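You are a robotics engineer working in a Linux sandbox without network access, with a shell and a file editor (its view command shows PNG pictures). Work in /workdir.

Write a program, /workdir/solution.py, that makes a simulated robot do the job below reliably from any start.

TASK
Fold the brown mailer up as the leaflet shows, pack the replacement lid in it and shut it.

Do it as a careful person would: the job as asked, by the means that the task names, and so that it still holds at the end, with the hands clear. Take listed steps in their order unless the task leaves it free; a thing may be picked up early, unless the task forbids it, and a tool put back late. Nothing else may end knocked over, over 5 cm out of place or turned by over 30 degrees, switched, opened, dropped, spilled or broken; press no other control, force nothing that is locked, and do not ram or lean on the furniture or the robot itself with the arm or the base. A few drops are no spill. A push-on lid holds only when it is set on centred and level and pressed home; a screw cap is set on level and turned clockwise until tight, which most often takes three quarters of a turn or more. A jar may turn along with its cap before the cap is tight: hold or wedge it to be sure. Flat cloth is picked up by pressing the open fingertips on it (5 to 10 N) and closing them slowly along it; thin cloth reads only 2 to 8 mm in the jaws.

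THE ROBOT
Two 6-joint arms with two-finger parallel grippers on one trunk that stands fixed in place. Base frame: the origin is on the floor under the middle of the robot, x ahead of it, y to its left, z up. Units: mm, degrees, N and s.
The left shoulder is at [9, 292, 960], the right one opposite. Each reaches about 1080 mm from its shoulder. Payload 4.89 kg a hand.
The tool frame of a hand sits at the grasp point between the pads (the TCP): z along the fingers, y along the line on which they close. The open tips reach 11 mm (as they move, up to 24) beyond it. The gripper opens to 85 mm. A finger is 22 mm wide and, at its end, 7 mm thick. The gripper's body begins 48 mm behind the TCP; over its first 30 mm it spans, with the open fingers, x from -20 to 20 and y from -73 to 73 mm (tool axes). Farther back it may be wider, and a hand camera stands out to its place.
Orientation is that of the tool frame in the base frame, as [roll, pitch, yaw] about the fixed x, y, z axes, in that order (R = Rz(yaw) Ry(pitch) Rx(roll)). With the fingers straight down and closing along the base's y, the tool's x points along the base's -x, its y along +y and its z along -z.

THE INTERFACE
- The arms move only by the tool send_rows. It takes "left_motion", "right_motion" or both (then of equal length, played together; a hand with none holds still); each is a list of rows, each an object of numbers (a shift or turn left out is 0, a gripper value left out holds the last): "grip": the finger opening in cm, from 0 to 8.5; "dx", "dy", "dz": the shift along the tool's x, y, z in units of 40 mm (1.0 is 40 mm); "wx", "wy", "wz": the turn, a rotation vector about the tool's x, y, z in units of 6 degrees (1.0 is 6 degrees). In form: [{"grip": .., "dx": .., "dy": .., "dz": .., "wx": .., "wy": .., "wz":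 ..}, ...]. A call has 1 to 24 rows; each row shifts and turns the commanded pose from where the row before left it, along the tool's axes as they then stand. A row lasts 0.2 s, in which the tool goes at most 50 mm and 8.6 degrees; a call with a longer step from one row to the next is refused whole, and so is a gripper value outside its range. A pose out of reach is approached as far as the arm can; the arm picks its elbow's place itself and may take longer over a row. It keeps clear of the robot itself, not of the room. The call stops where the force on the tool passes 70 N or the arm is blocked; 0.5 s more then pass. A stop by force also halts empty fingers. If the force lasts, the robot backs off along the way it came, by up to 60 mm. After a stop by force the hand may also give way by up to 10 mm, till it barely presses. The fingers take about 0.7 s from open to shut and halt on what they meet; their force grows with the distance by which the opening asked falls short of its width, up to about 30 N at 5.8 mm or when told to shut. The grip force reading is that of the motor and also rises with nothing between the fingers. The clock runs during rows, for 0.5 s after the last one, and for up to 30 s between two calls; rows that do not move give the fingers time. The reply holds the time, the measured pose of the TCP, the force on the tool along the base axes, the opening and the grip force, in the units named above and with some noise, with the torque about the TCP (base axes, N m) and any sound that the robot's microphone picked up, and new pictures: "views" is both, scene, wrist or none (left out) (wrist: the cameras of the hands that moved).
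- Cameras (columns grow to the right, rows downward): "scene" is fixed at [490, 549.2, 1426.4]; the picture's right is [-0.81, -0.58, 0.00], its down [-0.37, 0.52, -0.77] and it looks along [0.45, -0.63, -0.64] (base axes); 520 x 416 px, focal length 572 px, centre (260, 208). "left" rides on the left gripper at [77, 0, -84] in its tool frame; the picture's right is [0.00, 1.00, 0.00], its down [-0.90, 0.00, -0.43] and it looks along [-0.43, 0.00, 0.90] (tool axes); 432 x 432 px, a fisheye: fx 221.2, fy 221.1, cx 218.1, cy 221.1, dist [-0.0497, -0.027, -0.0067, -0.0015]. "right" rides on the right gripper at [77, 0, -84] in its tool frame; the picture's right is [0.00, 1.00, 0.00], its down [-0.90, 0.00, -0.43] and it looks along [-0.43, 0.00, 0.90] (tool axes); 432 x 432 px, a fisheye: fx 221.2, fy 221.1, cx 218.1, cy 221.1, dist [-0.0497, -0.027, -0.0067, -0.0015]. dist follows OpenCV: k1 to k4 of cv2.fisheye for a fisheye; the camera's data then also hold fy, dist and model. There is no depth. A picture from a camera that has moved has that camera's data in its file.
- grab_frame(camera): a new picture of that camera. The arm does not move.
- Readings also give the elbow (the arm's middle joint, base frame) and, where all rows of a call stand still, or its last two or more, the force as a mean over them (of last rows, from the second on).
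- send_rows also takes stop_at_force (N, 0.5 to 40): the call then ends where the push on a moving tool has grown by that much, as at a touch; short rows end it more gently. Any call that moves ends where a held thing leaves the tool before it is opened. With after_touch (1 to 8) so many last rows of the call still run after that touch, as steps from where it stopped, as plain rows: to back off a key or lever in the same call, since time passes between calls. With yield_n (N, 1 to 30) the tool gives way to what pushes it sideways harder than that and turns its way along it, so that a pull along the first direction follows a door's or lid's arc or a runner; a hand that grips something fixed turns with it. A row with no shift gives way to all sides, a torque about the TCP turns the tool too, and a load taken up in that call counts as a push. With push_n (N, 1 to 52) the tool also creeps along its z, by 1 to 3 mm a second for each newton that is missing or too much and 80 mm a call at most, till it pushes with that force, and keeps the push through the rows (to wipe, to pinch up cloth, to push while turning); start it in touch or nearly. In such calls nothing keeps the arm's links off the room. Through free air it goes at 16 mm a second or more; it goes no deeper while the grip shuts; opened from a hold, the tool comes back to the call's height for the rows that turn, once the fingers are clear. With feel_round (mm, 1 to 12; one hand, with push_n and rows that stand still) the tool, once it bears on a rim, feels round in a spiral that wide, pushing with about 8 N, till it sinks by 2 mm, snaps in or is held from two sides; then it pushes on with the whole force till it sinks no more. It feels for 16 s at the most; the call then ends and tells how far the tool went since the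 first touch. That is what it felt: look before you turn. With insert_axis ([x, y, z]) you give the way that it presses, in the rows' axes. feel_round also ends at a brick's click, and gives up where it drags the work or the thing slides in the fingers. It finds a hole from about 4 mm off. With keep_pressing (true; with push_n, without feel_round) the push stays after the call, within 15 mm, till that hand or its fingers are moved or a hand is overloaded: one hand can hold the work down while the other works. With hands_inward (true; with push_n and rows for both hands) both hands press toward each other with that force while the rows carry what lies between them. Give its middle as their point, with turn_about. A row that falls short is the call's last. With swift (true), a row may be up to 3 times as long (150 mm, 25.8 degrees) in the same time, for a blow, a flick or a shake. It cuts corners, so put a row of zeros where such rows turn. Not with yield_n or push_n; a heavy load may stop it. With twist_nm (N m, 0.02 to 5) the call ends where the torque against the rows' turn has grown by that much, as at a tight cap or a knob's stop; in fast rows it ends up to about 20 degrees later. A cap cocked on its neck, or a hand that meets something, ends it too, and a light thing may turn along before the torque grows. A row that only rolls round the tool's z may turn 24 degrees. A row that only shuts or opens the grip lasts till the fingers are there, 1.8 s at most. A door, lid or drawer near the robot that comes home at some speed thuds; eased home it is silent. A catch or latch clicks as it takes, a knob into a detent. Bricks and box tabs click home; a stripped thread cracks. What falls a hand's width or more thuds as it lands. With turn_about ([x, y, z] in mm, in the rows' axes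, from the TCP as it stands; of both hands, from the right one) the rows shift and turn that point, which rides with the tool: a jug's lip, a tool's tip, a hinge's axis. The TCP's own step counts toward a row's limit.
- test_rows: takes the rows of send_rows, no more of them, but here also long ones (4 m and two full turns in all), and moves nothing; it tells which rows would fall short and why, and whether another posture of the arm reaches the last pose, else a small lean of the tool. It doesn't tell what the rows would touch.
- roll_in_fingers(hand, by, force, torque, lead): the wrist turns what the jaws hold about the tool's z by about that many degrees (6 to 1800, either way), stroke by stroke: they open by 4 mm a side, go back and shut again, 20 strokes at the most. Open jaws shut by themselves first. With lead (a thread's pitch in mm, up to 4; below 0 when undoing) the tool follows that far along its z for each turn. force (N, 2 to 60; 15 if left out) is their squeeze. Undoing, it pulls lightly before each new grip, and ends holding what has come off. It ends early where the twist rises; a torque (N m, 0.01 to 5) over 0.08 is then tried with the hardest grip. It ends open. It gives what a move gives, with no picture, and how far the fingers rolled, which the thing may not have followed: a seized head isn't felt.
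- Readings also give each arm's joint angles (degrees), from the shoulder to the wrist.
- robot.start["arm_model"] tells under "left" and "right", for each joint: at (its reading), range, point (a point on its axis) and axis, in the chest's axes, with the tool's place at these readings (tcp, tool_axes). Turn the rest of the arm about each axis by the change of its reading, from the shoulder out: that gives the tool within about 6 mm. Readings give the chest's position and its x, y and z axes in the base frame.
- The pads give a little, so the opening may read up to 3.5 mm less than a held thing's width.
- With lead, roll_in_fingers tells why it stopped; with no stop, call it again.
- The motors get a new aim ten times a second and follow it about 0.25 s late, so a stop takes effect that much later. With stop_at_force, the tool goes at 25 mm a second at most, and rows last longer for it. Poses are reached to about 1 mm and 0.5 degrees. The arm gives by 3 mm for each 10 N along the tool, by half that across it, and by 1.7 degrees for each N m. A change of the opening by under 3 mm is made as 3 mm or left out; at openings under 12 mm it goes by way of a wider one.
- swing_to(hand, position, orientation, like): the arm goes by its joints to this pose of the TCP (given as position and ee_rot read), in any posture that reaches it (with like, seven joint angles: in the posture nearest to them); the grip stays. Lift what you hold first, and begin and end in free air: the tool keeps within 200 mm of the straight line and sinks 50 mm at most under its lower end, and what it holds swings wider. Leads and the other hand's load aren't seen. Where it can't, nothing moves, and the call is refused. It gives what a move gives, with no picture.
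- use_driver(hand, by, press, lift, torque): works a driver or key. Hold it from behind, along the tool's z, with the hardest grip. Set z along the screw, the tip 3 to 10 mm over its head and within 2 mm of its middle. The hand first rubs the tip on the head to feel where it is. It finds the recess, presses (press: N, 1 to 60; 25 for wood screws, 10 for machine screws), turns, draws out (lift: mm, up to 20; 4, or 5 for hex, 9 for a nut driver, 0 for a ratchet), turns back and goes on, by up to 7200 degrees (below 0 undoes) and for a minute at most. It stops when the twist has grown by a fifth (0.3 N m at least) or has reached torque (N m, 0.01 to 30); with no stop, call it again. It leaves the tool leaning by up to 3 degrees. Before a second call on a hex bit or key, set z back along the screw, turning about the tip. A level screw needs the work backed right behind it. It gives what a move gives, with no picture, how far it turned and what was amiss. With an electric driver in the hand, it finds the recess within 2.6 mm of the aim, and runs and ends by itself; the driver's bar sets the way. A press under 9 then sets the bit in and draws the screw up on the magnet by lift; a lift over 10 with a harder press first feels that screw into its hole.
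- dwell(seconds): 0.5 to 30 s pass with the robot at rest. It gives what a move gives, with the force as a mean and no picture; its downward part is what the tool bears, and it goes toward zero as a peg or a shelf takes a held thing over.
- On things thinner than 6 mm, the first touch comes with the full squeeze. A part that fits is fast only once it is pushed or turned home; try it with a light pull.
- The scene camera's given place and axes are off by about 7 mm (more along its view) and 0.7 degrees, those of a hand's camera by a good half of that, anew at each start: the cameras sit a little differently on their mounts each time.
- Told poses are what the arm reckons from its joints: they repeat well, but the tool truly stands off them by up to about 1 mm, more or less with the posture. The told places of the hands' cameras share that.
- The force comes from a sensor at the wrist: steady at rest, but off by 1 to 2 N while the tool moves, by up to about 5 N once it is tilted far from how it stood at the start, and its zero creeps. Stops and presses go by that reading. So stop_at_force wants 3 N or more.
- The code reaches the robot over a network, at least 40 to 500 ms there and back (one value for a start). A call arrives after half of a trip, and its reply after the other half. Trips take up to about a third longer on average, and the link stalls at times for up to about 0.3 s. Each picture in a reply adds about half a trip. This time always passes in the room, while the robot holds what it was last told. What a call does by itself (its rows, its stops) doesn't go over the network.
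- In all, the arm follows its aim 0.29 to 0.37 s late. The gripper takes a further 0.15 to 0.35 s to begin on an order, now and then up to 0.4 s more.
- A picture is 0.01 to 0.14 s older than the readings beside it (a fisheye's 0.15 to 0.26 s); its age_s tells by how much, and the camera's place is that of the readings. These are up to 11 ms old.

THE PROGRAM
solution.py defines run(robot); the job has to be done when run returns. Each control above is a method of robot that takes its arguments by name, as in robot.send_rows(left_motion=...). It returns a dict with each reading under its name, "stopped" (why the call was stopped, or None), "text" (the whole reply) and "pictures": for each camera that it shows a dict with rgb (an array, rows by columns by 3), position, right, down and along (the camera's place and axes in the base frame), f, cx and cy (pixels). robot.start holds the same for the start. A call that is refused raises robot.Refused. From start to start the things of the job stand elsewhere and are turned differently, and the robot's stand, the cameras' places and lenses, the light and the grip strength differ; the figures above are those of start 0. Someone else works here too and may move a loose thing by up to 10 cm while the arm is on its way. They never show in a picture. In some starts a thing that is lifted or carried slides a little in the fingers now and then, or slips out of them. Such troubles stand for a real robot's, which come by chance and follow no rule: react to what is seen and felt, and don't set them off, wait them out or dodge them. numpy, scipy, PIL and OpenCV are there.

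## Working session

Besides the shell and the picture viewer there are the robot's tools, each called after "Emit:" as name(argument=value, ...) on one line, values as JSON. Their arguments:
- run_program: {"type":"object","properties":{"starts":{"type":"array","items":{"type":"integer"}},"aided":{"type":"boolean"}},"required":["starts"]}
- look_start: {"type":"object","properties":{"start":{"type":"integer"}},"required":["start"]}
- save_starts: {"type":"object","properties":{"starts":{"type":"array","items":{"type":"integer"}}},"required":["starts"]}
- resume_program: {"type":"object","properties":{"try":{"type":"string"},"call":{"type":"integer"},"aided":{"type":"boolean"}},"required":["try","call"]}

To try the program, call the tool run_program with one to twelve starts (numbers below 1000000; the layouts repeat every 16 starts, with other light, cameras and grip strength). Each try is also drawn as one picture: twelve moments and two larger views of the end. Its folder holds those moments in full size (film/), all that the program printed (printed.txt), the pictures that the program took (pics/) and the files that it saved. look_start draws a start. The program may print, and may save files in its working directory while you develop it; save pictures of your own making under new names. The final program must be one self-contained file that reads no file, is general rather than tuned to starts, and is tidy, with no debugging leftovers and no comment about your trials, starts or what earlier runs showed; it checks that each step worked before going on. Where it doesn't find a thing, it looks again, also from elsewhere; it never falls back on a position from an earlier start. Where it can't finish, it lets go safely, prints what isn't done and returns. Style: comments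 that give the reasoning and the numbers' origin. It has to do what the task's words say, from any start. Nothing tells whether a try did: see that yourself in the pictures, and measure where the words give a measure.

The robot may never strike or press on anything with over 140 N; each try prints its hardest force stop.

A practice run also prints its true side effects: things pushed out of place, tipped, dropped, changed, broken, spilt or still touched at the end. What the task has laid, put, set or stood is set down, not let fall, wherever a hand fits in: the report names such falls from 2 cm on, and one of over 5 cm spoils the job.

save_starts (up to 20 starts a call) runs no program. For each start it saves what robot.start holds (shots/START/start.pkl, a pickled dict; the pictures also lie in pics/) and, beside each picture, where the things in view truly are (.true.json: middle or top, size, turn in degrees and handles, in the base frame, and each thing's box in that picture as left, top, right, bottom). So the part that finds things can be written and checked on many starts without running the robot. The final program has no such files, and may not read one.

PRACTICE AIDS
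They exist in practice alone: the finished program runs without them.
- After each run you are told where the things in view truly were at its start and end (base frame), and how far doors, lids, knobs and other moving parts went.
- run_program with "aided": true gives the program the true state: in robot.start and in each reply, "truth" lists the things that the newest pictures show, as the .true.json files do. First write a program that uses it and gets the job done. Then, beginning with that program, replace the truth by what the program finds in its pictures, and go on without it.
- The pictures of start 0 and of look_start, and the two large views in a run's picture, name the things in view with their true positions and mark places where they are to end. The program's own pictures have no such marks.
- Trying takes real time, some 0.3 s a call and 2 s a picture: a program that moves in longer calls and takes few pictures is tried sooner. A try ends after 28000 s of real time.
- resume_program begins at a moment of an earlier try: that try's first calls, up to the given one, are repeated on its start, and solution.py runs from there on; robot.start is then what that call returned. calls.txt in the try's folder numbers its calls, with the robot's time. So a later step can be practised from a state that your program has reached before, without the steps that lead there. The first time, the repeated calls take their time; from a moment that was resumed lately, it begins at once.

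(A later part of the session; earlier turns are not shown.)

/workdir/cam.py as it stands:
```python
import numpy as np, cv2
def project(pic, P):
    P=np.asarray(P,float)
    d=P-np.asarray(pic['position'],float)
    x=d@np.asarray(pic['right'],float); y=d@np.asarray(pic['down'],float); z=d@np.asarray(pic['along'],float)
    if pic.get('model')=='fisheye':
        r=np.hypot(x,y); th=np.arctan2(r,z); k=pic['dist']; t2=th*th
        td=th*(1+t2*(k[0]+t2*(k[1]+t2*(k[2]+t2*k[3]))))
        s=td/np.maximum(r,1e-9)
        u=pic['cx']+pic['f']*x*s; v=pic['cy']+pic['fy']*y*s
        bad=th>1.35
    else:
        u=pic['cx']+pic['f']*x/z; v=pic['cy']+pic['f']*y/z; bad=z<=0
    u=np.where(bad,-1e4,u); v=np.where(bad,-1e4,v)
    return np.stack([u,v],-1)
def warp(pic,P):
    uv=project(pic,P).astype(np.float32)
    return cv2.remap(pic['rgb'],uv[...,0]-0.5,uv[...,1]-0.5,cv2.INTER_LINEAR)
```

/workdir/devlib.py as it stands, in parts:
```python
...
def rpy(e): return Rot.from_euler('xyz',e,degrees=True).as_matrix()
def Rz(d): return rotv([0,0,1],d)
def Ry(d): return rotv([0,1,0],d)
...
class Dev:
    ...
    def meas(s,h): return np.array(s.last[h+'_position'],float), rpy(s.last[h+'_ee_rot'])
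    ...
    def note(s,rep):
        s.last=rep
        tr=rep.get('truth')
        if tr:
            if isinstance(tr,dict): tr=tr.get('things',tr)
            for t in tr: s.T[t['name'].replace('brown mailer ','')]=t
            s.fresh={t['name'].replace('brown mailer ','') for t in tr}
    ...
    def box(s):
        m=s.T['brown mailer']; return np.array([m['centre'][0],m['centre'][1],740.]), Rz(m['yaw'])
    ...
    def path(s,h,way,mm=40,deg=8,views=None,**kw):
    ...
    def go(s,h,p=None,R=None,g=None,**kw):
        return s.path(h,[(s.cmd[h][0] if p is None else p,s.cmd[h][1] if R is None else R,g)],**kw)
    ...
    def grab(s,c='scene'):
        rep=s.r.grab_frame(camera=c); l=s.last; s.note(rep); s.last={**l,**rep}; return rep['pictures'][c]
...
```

```bash
cd /workdir && cat runs/015_start2/calls.txt | tail -25 | cut -c1-300; ls runs/015_start2 runs/015_start2/film; python3 -c "
import pickle
s=pickle.load(open('shots/0/start.pkl','rb'))
print(s.keys()); import pprint; pprint.pprint(s['arm_model'])
"; cat shots/0/pics/000_scene.true.json | head -150
```

```text
66 91.7 s send_rows
67 92.6 s send_rows
68 93.6 s send_rows
69 95.3 s send_rows
70 96.2 s send_rows
71 98.0 s send_rows
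72 99.0 s send_rows
73 100.6 s send_rows
74 100.7 s grab_frame
75 102.6 s send_rows
76 105.8 s send_rows
77 107.2 s send_rows
78 109.2 s send_rows
79 111.0 s send_rows
80 113.5 s send_rows
81 114.5 s send_rows
82 116.6 s send_rows
83 117.6 s send_rows
84 120.3 s send_rows
85 121.3 s send_rows
86 122.2 s send_rows
87 125.4 s send_rows
88 128.6 s send_rows
89 131.9 s send_rows
90 132.9 s send_rows
runs/015_start2:
calls.txt
film
film.png
log.txt
pics
printed.txt
solution.py

runs/015_start2/film:
00_0s.png
01_11s.png
02_22s.png
03_33s.png
04_44s.png
05_57s.png
06_74s.png
07_85s.png
08_96s.png
09_107s.png
10_120s.png
11_133s.png
dict_keys(['stopped', 'text', 'time', 'left_position', 'left_ee_rot', 'left_ft_force', 'left_ft_torque', 'left_gripper_width', 'left_gripper_force', 'left_joint angles', 'left_elbow', 'right_position', 'right_ee_rot', 'right_ft_force', 'right_ft_torque', 'right_gripper_width', 'right_gripper_force', 'right_joint angles', 'right_elbow', 'chest position', 'chest axes', 'pictures', 'arm_model'])
{'left': {'at': [21.87, 24.1, 0.0, 81.36, 105.5, 90.01, 21.95],
          'axis': [[0.0, 0.0, -1.0],
                   [0.3725, 0.928, 0.0],
                   [0.0, 0.0, 0.0],
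                   [0.3725, 0.928, 0.0],
                   [-0.3725, -0.928, 0.0],
                   [0.928, -0.3725, 0.0007],
                   [-0.0007, 0.0001, 1.0]],
          'point': [[60.0, 420.0, 0.0],
                    [8.6, 291.9, 0.0],
                    [8.6, 291.9, 0.0],
                    [218.4, 348.9, 388.0],
                    [569.1, 208.1, 283.5],
                    [521.7, 90.3, 283.5],
                    [614.6, 53.0, 183.6]],
          'range': [[-170.0, 170.0],
                    [-95.0, 112.0],
                    [0.0, 0.0],
                    [2.0, 164.0],
                    [-66.0, 273.0],
                    [-170.0, 170.0],
                    [-175.0, 175.0]],
          'slides': [False, False, False, False, False, False, False],
          'tcp': [614.7, 53.0, 41.5],
          'tool_axes': [[-1.0, -0.0013, -0.0007],
                        [-0.0013, 1.0, -0.0001],
                        [0.0007, -0.0001, -1.0]]},
 'right': {'at': [-12.91, -19.98, 0.0, 117.55, 97.63, 90.08, -12.89],
           'axis': [[0.0, 0.0, 1.0],
                    [0.2234, 0.9747, 0.0],
                    [0.0, 0.0, 0.0],
                    [0.2234, 0.9747, 0.0],
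                    [-0.2234, -0.9747, 0.0],
                    [-0.9747, 0.2234, -0.001],
                    [0.0007, -0.0016, -1.0]],
           'point': [[60.0, -420.0, 0.0],
                     [90.8, -285.5, 0.0],
                     [90.8, -285.5, 0.0],
                     [-80.0, -380.7, 399.4],
                     [298.8, -467.6, 347.8],
                     [327.2, -343.8, 347.8],
                     [424.7, -366.3, 247.9]],
           'range': [[-170.0, 170.0],
                     [-95.0, 112.0],
                     [0.0, 0.0],
                     [2.0, 164.0],
                     [-66.0, 273.0],
                     [-170.0, 170.0],
                     [-175.0, 175.0]],
           'slides': [False, False, False, False, False, False, False],
           'tcp': [424.8, -366.5, 105.9],
           'tool_axes': [[-1.0, 0.0004, -0.0007],
                         [0.0004, 1.0, -0.0016],
                         [0.0007, -0.0016, -1.0]]}}
{"time_s": 0.0, "things": [{"name": "brown mailer", "centre": [783.0, -115.0, 741.0], "size": [186.0, 113.0, 3.0], "yaw": -50.0, "tilt": 0, "foot_top_z": [740.0, 743.0], "box": [307, 213, 395, 293]}, {"name": "replacement lid", "centre": [722.0, -381.0, 756.0], "size": [73.0, 59.0, 32.0], "yaw": 53.0, "tilt": 0, "foot_top_z": [740.0, 772.0]}, {"name": "brown mailer inside", "top": [786.0, -112.0, 743.0], "size": [142.0, 86.0], "yaw": -50.0}, {"name": "brown mailer left inner wall", "centre": [664.0, 29.0, 741.0], "handles": [[651.0, 45.0, 741.0]], "moves": "turns", "axis": [0.77, 0.64, 0.0], "pivot": [683.0, 7.0, 741.0], "now": 0.0, "shut_open": [90.0, 0.0], "box": [332, 322, 412, 360]}, {"name": "brown mailer left wall top", "centre": [685.0, 4.0, 741.0], "moves": "turns", "axis": [0.77, 0.64, 0.0], "pivot": [687.0, 2.0,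 741.0], "now": 0.0, "shut_open": [90.0, 0.0], "box": [331, 319, 403, 326]}, {"name": "brown mailer left outer wall", "centre": [705.0, -21.0, 741.0], "moves": "turns", "axis": [0.77, 0.64, 0.0], "pivot": [724.0, -43.0, 741.0], "now": -0.0, "shut_open": [90.0, 0.0], "box": [323, 290, 405, 324]}, {"name": "brown mailer left front ear", "centre": [645.0, -80.0, 741.0], "handles": [[636.0, -63.0, 741.0]], "moves": "turns", "axis": [0.77, 0.64, 0.0], "pivot": [660.0, -101.0, 741.0], "now": -0.0, "shut_open": [90.0, 0.0], "box": [396, 286, 433, 315]}, {"name": "brown mailer left back ear", "centre": [775.0, 27.0, 741.0], "handles": [[760.0, 40.0, 741.0]], "moves": "turns", "axis": [0.77, 0.64, 0.0], "pivot": [793.0, 9.0, 741.0], "now": 0.0, "shut_open": [90.0, 0.0], "box": [288, 292, 326, 320]}, {"name": "brown mailer left lid wing", "centre": [849.0, 73.0, 741.0], "handles": [[845.0, 96.0, 741.0]], "moves": "turns", "axis": [0.77, 0.64, 0.0], "pivot": [860.0, 55.0, 741.0], "now": 0.0, "shut_open": [90.0, 0.0], "box": [220, 290, 284, 318]}, {"name": "brown mailer front wall", "centre": [718.0, -169.0, 741.0], "moves": "turns", "axis": [-0.64, 0.77, 0.0], "pivot": [740.0, -151.0, 741.0], "now": 0.0, "shut_open": [90.0, 0.0], "box": [370, 213, 430, 289]}, {"name": "brown mailer back wall", "centre": [849.0, -60.0, 741.0], "moves": "turns", "axis": [0.64, -0.77, 0.0], "pivot": [827.0, -79.0, 741.0], "now": -0.0, "shut_open": [90.0, 0.0], "box": [275, 217, 323, 295]}, {"name": "brown mailer lid", "centre": [914.0, -7.0, 741.0], "moves": "turns", "axis": [0.64, -0.77, 0.0], "pivot": [872.0, -42.0, 741.0], "now": -0.0, "shut_open": [90.0, 0.0], "box": [214, 221, 286, 295]}, {"name": "brown mailer right front ear", "centre": [792.0, -257.0, 741.0], "handles": [[807.0, -270.0, 741.0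]], "moves": "turns", "axis": [-0.77, -0.64, 0.0], "pivot": [774.0, -239.0, 741.0], "now": -0.0, "shut_open": [90.0, 0.0], "box": [365, 195, 400, 214]}, {"name": "brown mailer right outer wall", "centre": [861.0, -209.0, 741.0], "moves": "turns", "axis": [-0.77, -0.64, 0.0], "pivot": [843.0, -187.0, 741.0], "now": -0.0, "shut_open": [90.0, 0.0], "box": [303, 193, 369, 216]}, {"name": "brown mailer tuck flap", "centre": [976.0, 44.0, 741.0], "handles": [[989.0, 55.0, 741.0]], "moves": "turns", "axis": [0.64, -0.77, 0.0], "pivot": [956.0, 28.0, 741.0], "now": -0.0, "shut_open": [90.0, 0.0], "box": [183, 226, 216, 293]}]}
```

View /workdir/start0/pics/000_scene.png

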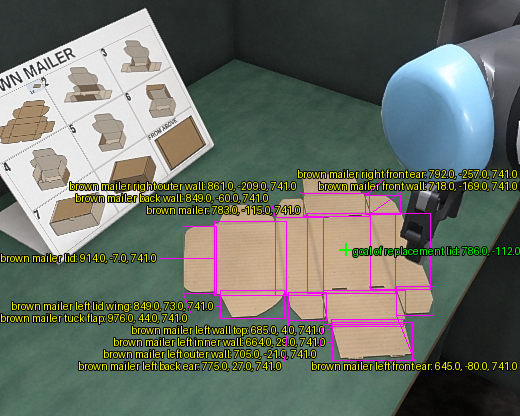

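View /workdir/my/leaf.png

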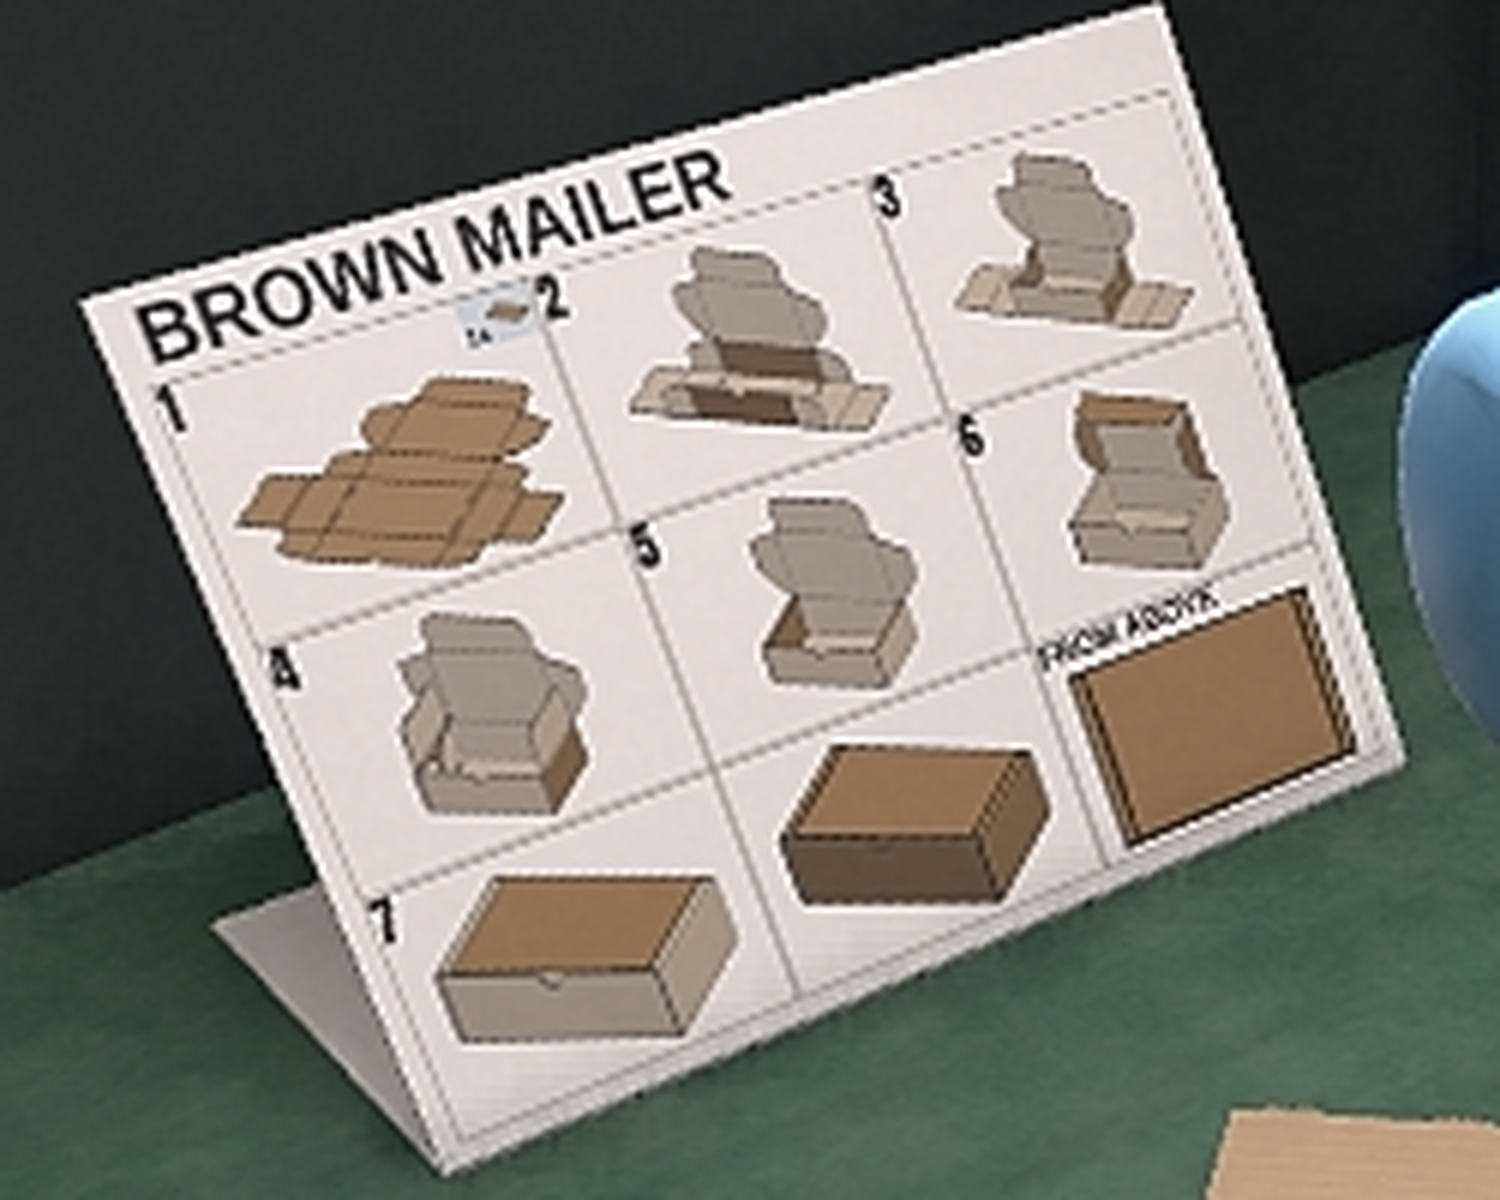

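View /workdir/runs/015_start2/film/10_120s.png

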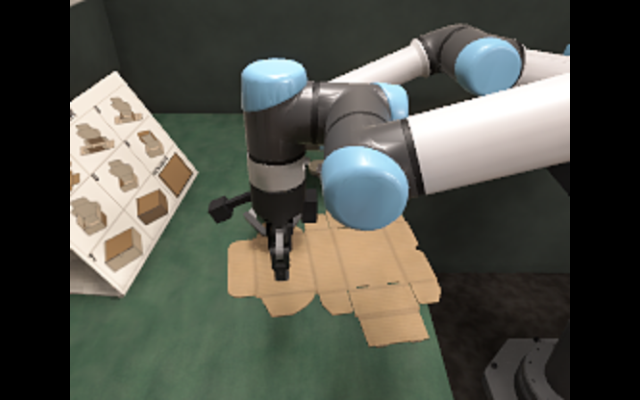

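View /workdir/my/top.png

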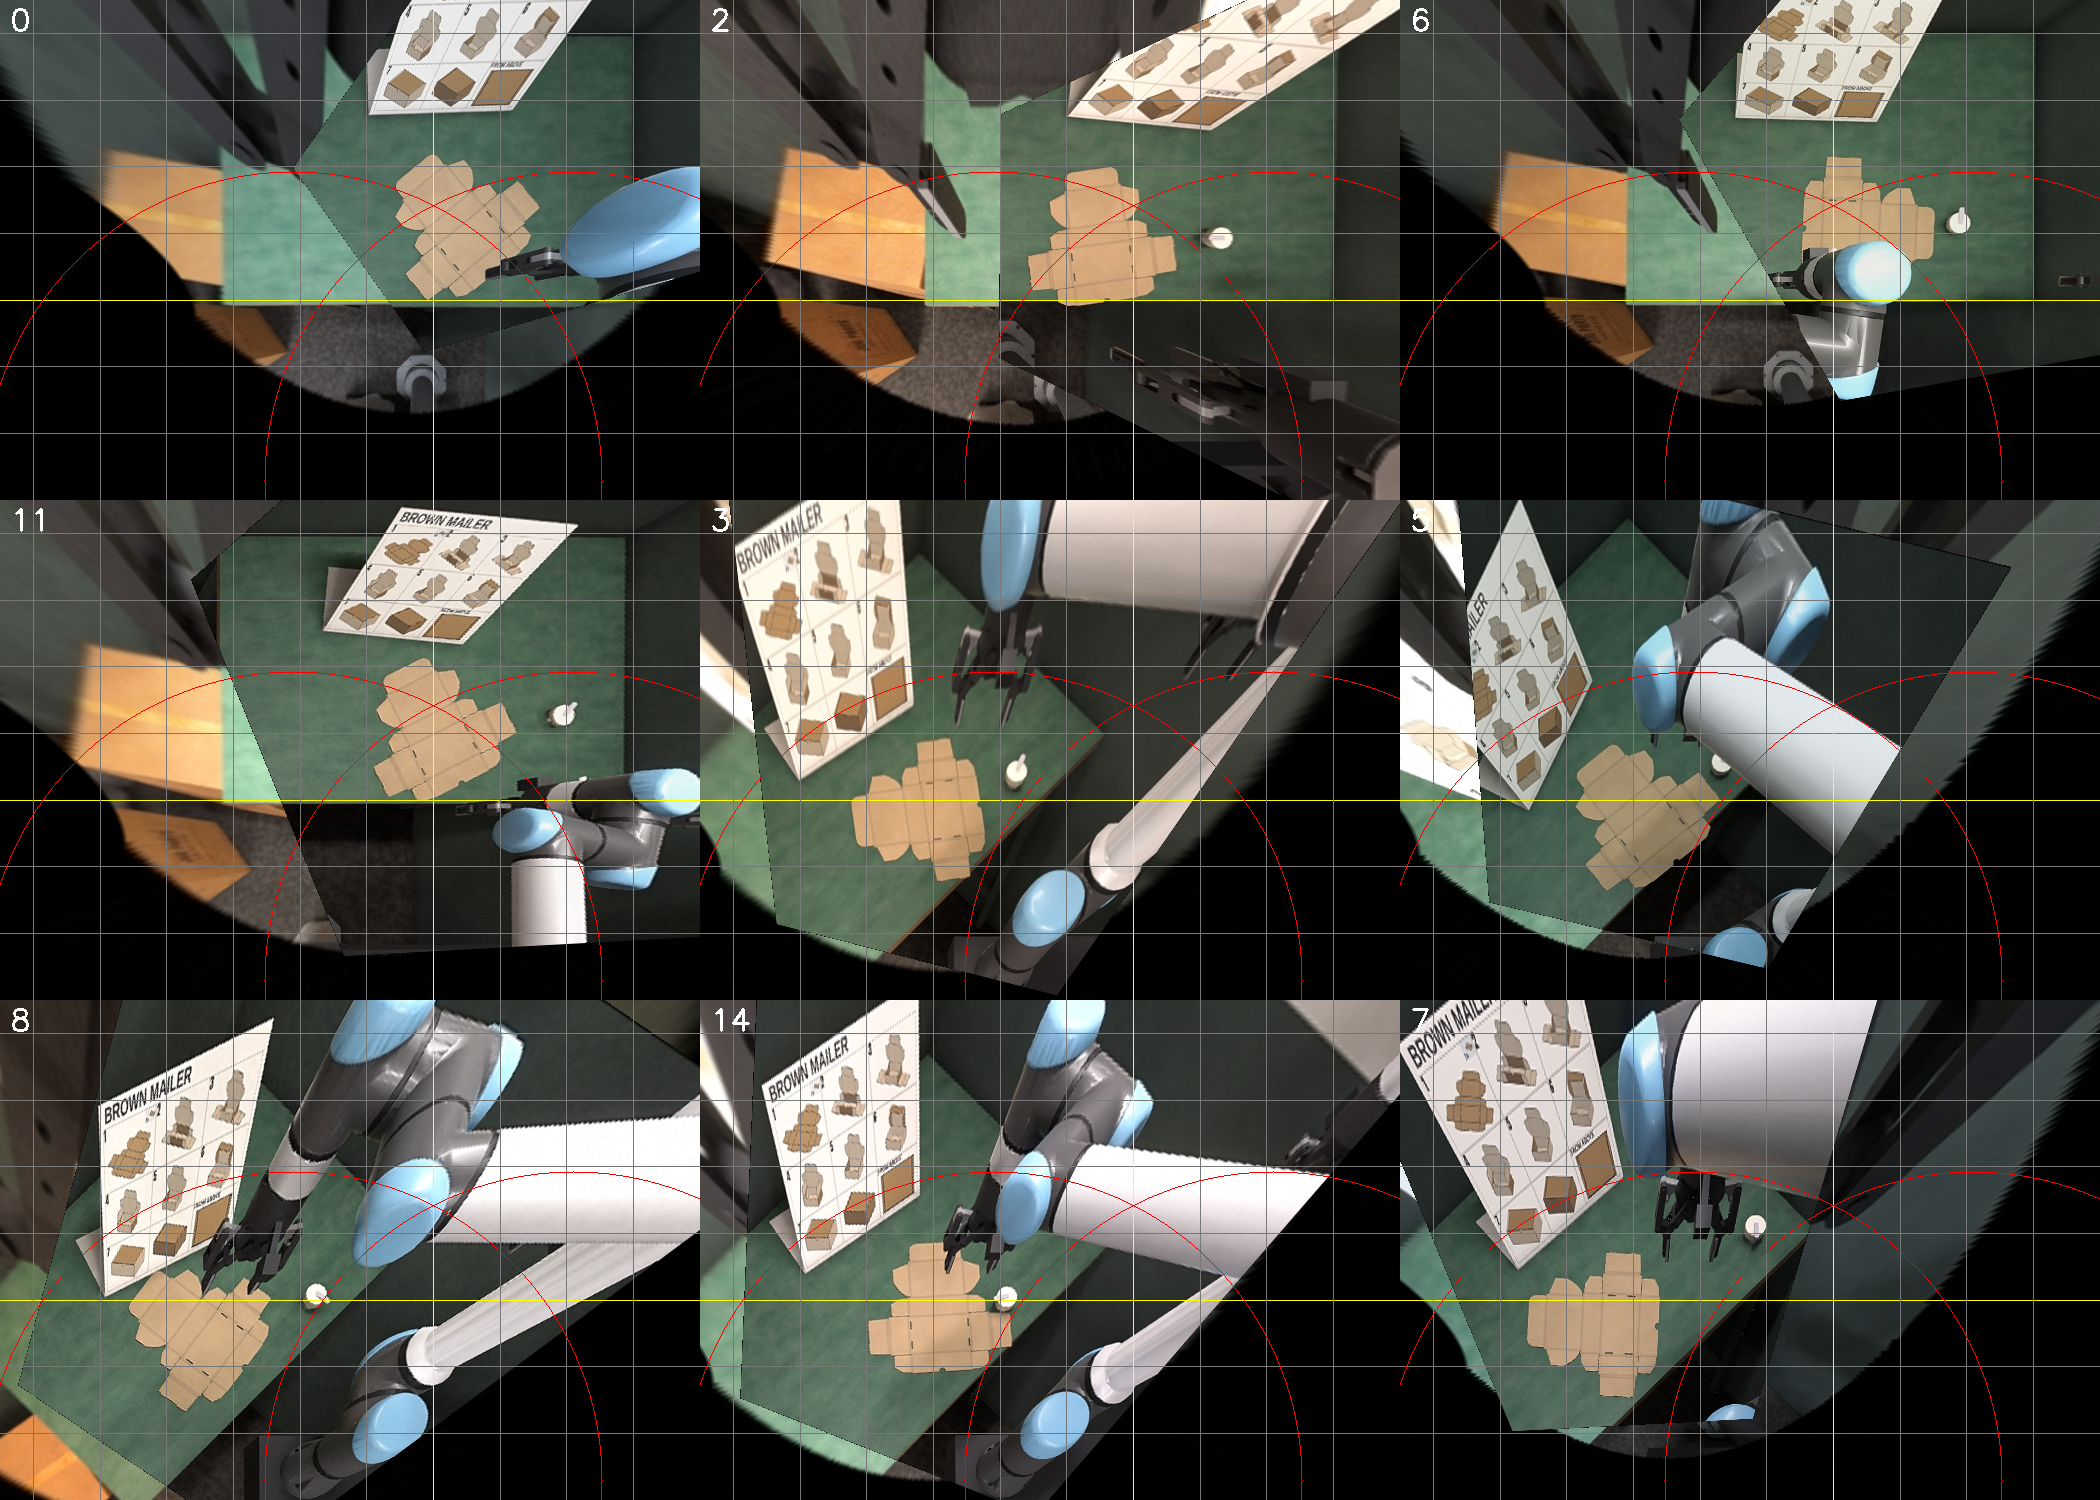

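```bash
cd /workdir
cat > kin.py <<'EOF'
import numpy as np
from devlib import *
SG={'left':1,'right':-1}
def ik(h,p,R):
    """points of the arm for the start branch; returns dict or None"""
    s=SG[h]; B=np.array([60,420*s,960.]); z=R[:,2]; W=p-242*z
    d=W-B; r=np.hypot(d[0],d[1])
    if r<140: return None
    az=np.arctan2(d[1],d[0])+s*np.arcsin(134/r)
    f=np.array([np.cos(az),np.sin(az),0]); lat=np.array([-f[1],f[0],0]); inb=-s*lat
    a5=np.cross(z,lat); n=np.linalg.norm(a5)
    if n<0.2: return None
    a5/=n            # wrist-2 axis, pointing from wrist 1 to wrist 2
    W2=W-100*a5; W1=W2-127*inb
    q=W1-B; x=q@f; y=q[2]; L=np.hypot(x,y)
    if L>816.5 or L<40: return dict(ok=False,L=L)
    flex=np.arccos(np.clip((L*L-425**2-392.2**2)/(2*425*392.2),-1,1))
    el=np.arctan2(y,x)+np.arctan2(392.2*np.sin(flex),425+392.2*np.cos(flex))
    E=B+425*(np.cos(el)*f+np.array([0,0,np.sin(el)]))
    q2=90-np.degrees(el); q7=np.degrees(np.arctan2(R[:,1]@a5,-(R[:,0]@a5)))*s
    caps=[(B+138*inb,E+138*inb,58,'upper'),(E+150*inb,E-40*inb,58,'elbow'),(E+7*inb,W1,45,'fore'),(W1-20*inb,W2,45,'w1'),(W2-20*a5,W,45,'w2'),(W-20*z,p-100*z,42,'w3'),
      (p-68*z+45*R[:,1],p-68*z-45*R[:,1],25,'link'),(p-60*z,p+10*z,15,'fing'),(p-97*z,p-97*z+80*R[:,0],22,'cam')]
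    return dict(ok=np.degrees(flex)<=164 and -95<=q2<=112,L=L,flex=np.degrees(flex),q1=-s*np.degrees(az),q2=q2,q7=q7,caps=caps,E=E+138*inb,W=W,W1=W1)
def segd(a,b,c,d):
    t=np.linspace(0,1,13)[:,None]; P=a+(b-a)*t; u=d-c
    k=np.clip((P-c)@u/(u@u),0,1)[:,None]
    return np.linalg.norm(P-c-k*u,axis=1).min()
def clear(A,B):
    return min((segd(a,b,c,d)-r-q,n,m) for a,b,r,n in A['caps'] for c,d,q,m in B['caps'])
def low(A): return min((min(a[2],b[2])-r-740,n) for a,b,r,n in A['caps'] if n not in('fing',))
if __name__=='__main__':
    import pickle
    for k in (0,3,5):
        s=pickle.load(open('shots/%d/start.pkl'%k,'rb'))
        for h in SG:
            a=ik(h,np.array(s[h+'_position']),rpy(s[h+'_ee_rot']))
            print(h,s[h+'_joint angles'],s[h+'_elbow'],'|',np.array([a['q1'],a['q2'],a['flex'],a['q7']]),a['E'])
EOF
python3 kin.py
```

```text
left [21.9, 24.1, 0.0, 81.4, 105.5, 90.0, 21.9] [217.9, 349.0, 1348.0] | [ 21.9  24.1  81.3 -22. ] [ 169.7  227.3 1348. ]
right [-12.9, -20.0, 0.0, 117.5, 97.6, 90.1, -12.9] [-79.9, -381.0, 1359.0] | [-12.9 -20.  117.5  12.9] [ -50.7 -253.1 1359.5]
left [-38.5, -10.2, 0.0, 118.7, 108.4, 90.0, -38.5] [5.2, 368.2, 1378.0] | [-38.5 -10.2 118.7  38.5] [  86.9  265.1 1378.3]
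right [34.3, 29.1, 0.0, 72.4, 101.6, 90.0, 34.4] [226.9, -298.1, 1331.0] | [ 34.3  29.1  72.5 -34.4] [ 152.7 -189.7 1331.5]
left [-33.5, -5.7, 0.0, 113.3, 107.6, 90.0, -33.5] [29.0, 390.9, 1382.8] | [-33.5  -5.7 113.3  33.5] [ 100.7  281.5 1382.9]
right [33.2, 14.0, 0.0, 90.2, 104.1, 90.0, 33.2] [142.1, -358.1, 1372.1] | [ 33.2  13.9  90.2 -33.2] [  70.1 -248.4 1372.5]
```

```bash
cd /workdir && sed -i 's/-(R\[:,0\]@a5)))\*s/-(R[:,0]@a5)))*-s/' kin.py && cat >> devlib.py <<'EOF'
def tool(B,lean,az,xdir):
    """tool leaning `lean` deg from vertical, its body toward box azimuth az (0=+x, -90=front); camera side (tool x) as near as possible to box vector xdir"""
    z=-np.array([np.sin(np.radians(lean))*np.cos(np.radians(az)),np.sin(np.radians(lean))*np.sin(np.radians(az)),np.cos(np.radians(lean))])
    x=np.asarray(xdir,float); x=x-z*(x@z); x/=np.linalg.norm(x)
    return B@np.column_stack([x,np.cross(z,x),z])
EOF
cat > t1.py <<'EOF'
from kin import *
def stand(name,u,v):
    if name=='B': return np.array([790,90,740.])+u*np.array([-1,1,0])/2**.5+v*np.array([1,1,0])/2**.5, Rz(-45)
    return np.array([590+v,u,740.]),Rz(-90)
for nm,u in (('B',300),('B',340),('B',400),('A',0),('A',100)):
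    c,B=stand(nm,u,40); print(nm,u,c)
    def P(h,tip,lean,az,x):
        R=tool(B,lean,az,x); a=ik(h,c+B@np.array(tip,float)-20*R[:,2],R); return a
    def s(a): return 'None' if a is None else ('L%.0f'%a['L'] + ('' if 'flex' not in a else ' fl%.0f q2 %.0f q7 %.0f low %.0f %s'%(a['flex'],a['q2'],a['q7'],*low(a)))+(' ok' if a['ok'] else ' BAD'))
    for tag,l,r in (
      ('flap',((0,280,0),7,90,(1,0,0)),((0,-15,3),50,-90,(0,1,1))),
      ('chain up',((0,30,200),15,-90,(1,0,0)),((0,-15,3),50,-90,(0,1,1))),
      ('back push0',((0,100,30),50,90,(1,0,0)),((0,-15,3),50,-90,(0,1,1))),
      ('back push1',((0,30,30),20,90,(1,0,0)),((0,-15,3),50,-90,(0,1,1))),
      ('front',((-40,25,3),30,180,(0,-1,0)),((30,-100,-10),45,-90,(0,1,1))),
      ('front1',((-40,25,3),30,180,(0,-1,0)),((30,-30,30),45,-90,(0,1,1))),
      ('R ear',((-40,0,3),20,180,(0,-1,0)),((125,75,30),35,-70,(0,1,1))),
      ('R side',((-40,0,3),20,180,(0,-1,0)),((60,0,30),30,-90,(0,1,1))),
      ('L ramp',((-135,-50,-10),25,-90,(0,1,1)),((40,15,3),40,-55,(0,1,1))),
      ('L side',((-80,0,30),0,-90,(0,-1,0)),((40,15,3),40,-55,(0,1,1))),
      ('L side30',((-80,0,30),25,-90,(0,-1,0)),((40,15,3),40,-55,(0,1,1))),
      ):
        a=P('left',*l); b=P('right',*r)
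        cl=clear(a,b) if a and b and 'caps' in a and 'caps' in b else (0,'','')
        print('  %-10s'%tag,s(a),'|',s(b),'| %.0f %s %s'%cl)
EOF
python3 t1.py
```

```text
B 300 [606.2 330.4 740. ]
  flap       L669 fl70 q2 52 q7 115 low 57 link ok | L651 fl74 q2 66 q7 -179 low 34 w2 ok | 203 upper w3
  chain up   L469 fl110 q2 11 q7 132 low 162 upper ok | L651 fl74 q2 66 q7 -179 low 34 w2 ok | 70 fing cam
  back push0 L691 fl65 q2 55 q7 107 low 27 link ok | L651 fl74 q2 66 q7 -179 low 34 w2 ok | 103 fing fing
  back push1 L528 fl100 q2 34 q7 122 low 72 link ok | L651 fl74 q2 66 q7 -179 low 34 w2 ok | 25 link cam
  front      L327 fl133 q2 31 q7 24 low 32 link ok | L569 fl92 q2 58 q7 179 low 27 link ok | 99 cam link
  front1     L327 fl133 q2 31 q7 24 low 32 link ok | L632 fl79 q2 59 q7 179 low 67 link ok | 45 cam link
  R ear      L336 fl132 q2 27 q7 29 low 45 link ok | L755 fl45 q2 71 q7 168 low 71 link ok | 78 link link
  R side     L336 fl132 q2 27 q7 29 low 45 link ok | L692 fl64 q2 60 q7 177 low 81 link ok | 12 link link
  L ramp     L235 fl147 q2 31 q7 -142 low 45 link ok | L700 fl62 q2 66 q7 168 low 34 link ok | 79 link link
  L side     L379 fl125 q2 21 q7 33 low 93 link ok | L700 fl62 q2 66 q7 168 low 34 link ok | 36 link link
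  L side30   L310 fl136 q2 25 q7 39 low 80 cam ok | L700 fl62 q2 66 q7 168 low 34 link ok | 21 link link
B 340 [577.9 358.7 740. ]
  flap       L646 fl76 q2 49 q7 112 low 57 link ok | L660 fl72 q2 66 q7 -177 low 35 link ok | 176 upper w3
  chain up   L438 fl115 q2 7 q7 129 low 162 upper ok | L660 fl72 q2 66 q7 -177 low 35 link ok | 70 fing cam
  back push0 L669 fl70 q2 52 q7 105 low 27 link ok | L660 fl72 q2 66 q7 -177 low 35 link ok | 103 fing fing
  back push1 L500 fl105 q2 31 q7 118 low 72 link ok | L660 fl72 q2 66 q7 -177 low 35 link ok | 25 link cam
  front      L301 fl137 q2 28 q7 18 low 32 link ok | L577 fl90 q2 59 q7 -179 low 27 link ok | 99 cam link
  front1     L301 fl137 q2 28 q7 18 low 32 link ok | L639 fl77 q2 60 q7 -179 low 67 link ok | 45 cam link
  R ear      L307 fl136 q2 25 q7 24 low 45 link ok | L755 fl45 q2 71 q7 170 low 71 link ok | 78 link link
  R side     L307 fl136 q2 25 q7 24 low 45 link ok | L698 fl63 q2 61 q7 179 low 81 link ok | 12 link link
  L ramp     L198 fl152 q2 31 q7 -148 low 45 link ok | L703 fl61 q2 66 q7 170 low 34 link ok | 79 link link
  L side     L349 fl130 q2 18 q7 29 low 93 link ok | L703 fl61 q2 66 q7 170 low 34 link ok | 36 link link
  L side30   L275 fl141 q2 23 q7 35 low 80 cam ok | L703 fl61 q2 66 q7 170 low 34 link ok | 21 link link
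B 400 [535.4 401.1 740. ]
  flap       L615 fl82 q2 46 q7 108 low 57 link ok | L677 fl68 q2 68 q7 -174 low 35 link ok | 132 upper w3
  chain up   L394 fl122 q2 1 q7 123 low 162 upper ok | L677 fl68 q2 68 q7 -174 low 35 link ok | 70 fing cam
  back push0 L638 fl77 q2 48 q7 102 low 27 link ok | L677 fl68 q2 68 q7 -174 low 35 link ok | 103 fing fing
  back push1 L461 fl111 q2 27 q7 113 low 72 link ok | L677 fl68 q2 68 q7 -174 low 35 link ok | 25 link cam
  front      L268 fl142 q2 25 q7 8 low 32 link ok | L594 fl87 q2 60 q7 -175 low 27 link ok | 99 cam link
  front1     L268 fl142 q2 25 q7 8 low 32 link ok | L655 fl74 q2 62 q7 -175 low 67 link ok | 45 cam link
  R ear      L268 fl142 q2 21 q7 15 low 45 link ok | L759 fl44 q2 71 q7 174 low 71 link ok | 78 link link
  R side     L268 fl142 q2 21 q7 15 low 45 link ok | L709 fl60 q2 63 q7 -177 low 81 link ok | 12 link link
  L ramp     L145 fl160 q2 36 q7 -159 low 45 link ok | L710 fl59 q2 67 q7 174 low 34 link ok | 79 link link
  L side     L307 fl136 q2 14 q7 21 low 93 link ok | L710 fl59 q2 67 q7 174 low 34 link ok | 36 link link
  L side30   L223 fl149 q2 21 q7 26 low 80 cam ok | L710 fl59 q2 67 q7 174 low 34 link ok | 21 link link
A 0 [630.   0. 740.]
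  flap       L870 BAD | L476 fl109 q2 53 q7 -155 low 35 link ok | 0  
  chain up   L605 fl85 q2 29 q7 116 low 162 upper ok | L476 fl109 q2 53 q7 -155 low 35 link ok | 70 fing cam
  back push0 L893 BAD | L476 fl109 q2 53 q7 -155 low 35 link ok | 0  
  back push1 L707 fl60 q2 54 q7 111 low 72 link ok | L476 fl109 q2 53 q7 -155 low 35 link ok | 25 link cam
  front      L531 fl99 q2 43 q7 12 low 32 link ok | L400 fl122 q2 49 q7 -151 low 27 link ok | 99 cam link
  front1     L531 fl99 q2 43 q7 12 low 32 link ok | L439 fl115 q2 45 q7 -155 low 67 link ok | 45 cam link
  R ear      L526 fl100 q2 41 q7 16 low 45 link ok | L462 fl111 q2 42 q7 -172 low 71 link ok | 78 link link
  R side     L526 fl100 q2 41 q7 16 low 45 link ok | L463 fl111 q2 39 q7 -157 low 81 link ok | 12 link link
  L ramp     L390 fl123 q2 38 q7 -162 low 45 link ok | L441 fl115 q2 46 q7 -169 low 34 link ok | 79 link link
  L side     L555 fl95 q2 38 q7 19 low 93 link ok | L441 fl115 q2 46 q7 -169 low 34 link ok | 36 link link
  L side30   L464 fl111 q2 37 q7 21 low 80 cam ok | L441 fl115 q2 46 q7 -169 low 34 link ok | 21 link link
A 100 [630. 100. 740.]
  flap       L831 BAD | L551 fl95 q2 57 q7 -149 low 35 link ok | 0  
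  chain up   L550 fl95 q2 23 q7 108 low 162 upper ok | L551 fl95 q2 57 q7 -149 low 35 link ok | 70 fing cam
  back push0 L855 BAD | L551 fl95 q2 57 q7 -149 low 35 link ok | 0  
  back push1 L660 fl72 q2 48 q7 104 low 72 link ok | L551 fl95 q2 57 q7 -149 low 35 link ok | 25 link cam
  front      L499 fl105 q2 40 q7 2 low 32 link ok | L479 fl108 q2 51 q7 -144 low 27 link ok | 99 cam link
  front1     L499 fl105 q2 40 q7 2 low 32 link ok | L514 fl102 q2 49 q7 -148 low 67 link ok | 45 cam link
  R ear      L487 fl107 q2 37 q7 6 low 45 link ok | L514 fl102 q2 45 q7 -164 low 71 link ok | 78 link link
  R side     L487 fl107 q2 37 q7 6 low 45 link ok | L531 fl99 q2 44 q7 -150 low 81 link ok | 12 link link
  L ramp     L340 fl131 q2 35 q7 -174 low 45 link ok | L503 fl104 q2 50 q7 -161 low 34 link ok | 79 link link
  L side     L509 fl103 q2 33 q7 10 low 93 link ok | L503 fl104 q2 50 q7 -161 low 34 link ok | 36 link link
  L side30   L410 fl120 q2 33 q7 11 low 80 cam ok | L503 fl104 q2 50 q7 -161 low 34 link ok | 21 link link
```

```bash
cd /workdir && cat > solution.py <<'EOF'
import sys, os
sys.path.insert(0,'/workdir')
from devlib import *
def run(robot):
    d=Dev(robot)
    c,B=d.box()
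    W=lambda x,y,z:c+B@np.array([x,y,z],float)
    out=[]
    def look(cam,R):
        p=cam-R@np.array([77,0,-84.])
        d.go('left',p,R); d.note(robot.dwell(seconds=0.6)); pic=d.grab('left'); out.append((pic,dict(d.T)))
    R0=d.meas('left')[1]
    Rv=R0@Ry(25)
    for x,y in ((0,0),(-130,0),(130,0),(-90,-80),(90,-80),(-90,110),(90,110),(-70,210),(70,210)):
        look(W(x,y,190),Rv)
    it=np.array(d.T['replacement lid']['centre'],float)
    look(it+[0,0,200],Rv); look(it+[-100,0,170],Rv)
    look(np.array([640,240,1150.]),Rv)
    look(np.array([640,240,1150.]),Rz(-45)@R0)
    pickle.dump(out,open('looks.pkl','wb'))
EOF
```

```text
(no output)
```

Emit:
run_program(starts=[3], aided=true)

```text
start 3: the program ran to its end; ended at 45 s after 39 calls; force stops 0; side effects: none; picture: runs/016_start3/film.png
truly, at the start (base frame, mm): brown mailer middle [598.0, 566.0, 741.0], turned 8.0 degrees; replacement lid middle [691.0, 350.0, 756.0], turned 157.0 degrees; brown mailer inside top [597.0, 570.0, 743.0], turned 8.0 degrees; brown mailer left wall top middle [444.0, 544.0, 741.0], turned to 0.0 degrees (shut 90.0, open 0.0); brown mailer left outer wall middle [476.0, 549.0, 741.0], turned to -0.0 degrees (shut 90.0, open 0.0); brown mailer left inner wall middle [413.0, 540.0, 741.0], turned to 0.0 degrees (shut 90.0, open 0.0); brown mailer left back ear middle [472.0, 633.0, 741.0], turned to 0.0 degrees (shut 90.0, open 0.0); brown mailer left front ear middle [496.0, 467.0, 741.0], turned to -0.0 degrees (shut 90.0, open 0.0); brown mailer back wall middle [586.0, 651.0, 741.0], turned to -0.0 degrees (shut 90.0, open 0.0); brown mailer left lid wing middle [471.0, 720.0, 741.0], turned to 0.0 degrees (shut 90.0, open 0.0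); brown mailer front wall middle [610.0, 482.0, 741.0], turned to 0.0 degrees (shut 90.0, open 0.0); brown mailer lid middle [574.0, 734.0, 741.0], turned to -0.0 degrees (shut 90.0, open 0.0); brown mailer right outer wall middle [719.0, 584.0, 741.0], turned to -0.0 degrees (shut 90.0, open 0.0); brown mailer right back ear middle [699.0, 666.0, 741.0], turned to 0.0 degrees (shut 90.0, open 0.0); brown mailer tuck flap middle [562.0, 814.0, 741.0], turned to -0.0 degrees (shut 90.0, open 0.0); brown mailer right front ear middle [723.0, 499.0, 741.0], turned to -0.0 degrees (shut 90.0, open 0.0)
truly, at the end (base frame, mm): brown mailer middle [598.0, 566.0, 741.0], turned 8.0 degrees; replacement lid middle [691.0, 350.0, 756.0], turned 157.0 degrees; brown mailer inside top [597.0, 570.0, 743.0], turned 8.0 degrees; brown mailer front wall middle [610.0, 482.0, 741.0], turned to 0.0 degrees (shut 90.0, open 0.0)
truly, parts that move: brown mailer left wall top turns from 90 (shut) to 0 (open) degrees: 0 at the start, 0 to 0 on the way, 0 at the end; brown mailer left outer wall turns from 90 (shut) to 0 (open) degrees: -0 at the start, -0 to -0 on the way, -0 at the end; brown mailer left inner wall turns from 90 (shut) to 0 (open) degrees: 0 at the start, 0 to 0 on the way, 0 at the end; brown mailer left back ear turns from 90 (shut) to 0 (open) degrees: 0 at the start, 0 to 0 on the way, 0 at the end; brown mailer left front ear turns from 90 (shut) to 0 (open) degrees: -0 at the start, -0 to -0 on the way, -0 at the end; brown mailer back wall turns from 90 (shut) to 0 (open) degrees: -0 at the start, -0 to -0 on the way, -0 at the end; brown mailer left lid wing turns from 90 (shut) to 0 (open) degrees: 0 at the start, 0 to 0 on the way, 0 at the end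; brown mailer front wall turns from 90 (shut) to 0 (open) degrees: 0 at the start, 0 to 0 on the way, 0 at the end
```

```bash
cd /workdir && cat > t2.py <<'EOF'
import pickle,numpy as np,cv2
from cam import *
from devlib import *
o=pickle.load(open('runs/016_start3/looks.pkl','rb'))
ims=[p['rgb'] for p,_ in o]
cv2.imwrite('my/a.png',np.vstack([np.hstack([ims[0],ims[9],ims[10]]),np.hstack([ims[11],ims[12],ims[8]])])[...,::-1])
c=np.array([598,566.2,743.]); B=Rz(8.2); k=3
X,Y=np.meshgrid(np.arange(-230,230,1/k),np.arange(290,-130,-1/k))
P=c+np.stack([X,Y,0*X],-1)@B.T
best=np.full(X.shape,1e9); out=np.zeros(X.shape+(3,),np.uint8)
for p,_ in o[:9]:
    q=B.T@(np.array(p['position'])-c); d=np.hypot(X-q[0],Y-q[1]); w=warp(p,P)
    m=d<best; out[m]=w[m]; best=np.minimum(best,d)
cv2.imwrite('my/b.png',out[...,::-1])
print(o[0][0].keys(), o[0][0]['along'],o[0][0]['down'])
EOF
python3 t2.py
```

```text
dict_keys(['position', 'right', 'down', 'along', 'f', 'cx', 'cy', 'fy', 'dist', 'model', 'age_s', 'rgb']) [ 0. -0. -1.] [1. 0. 0.]
```

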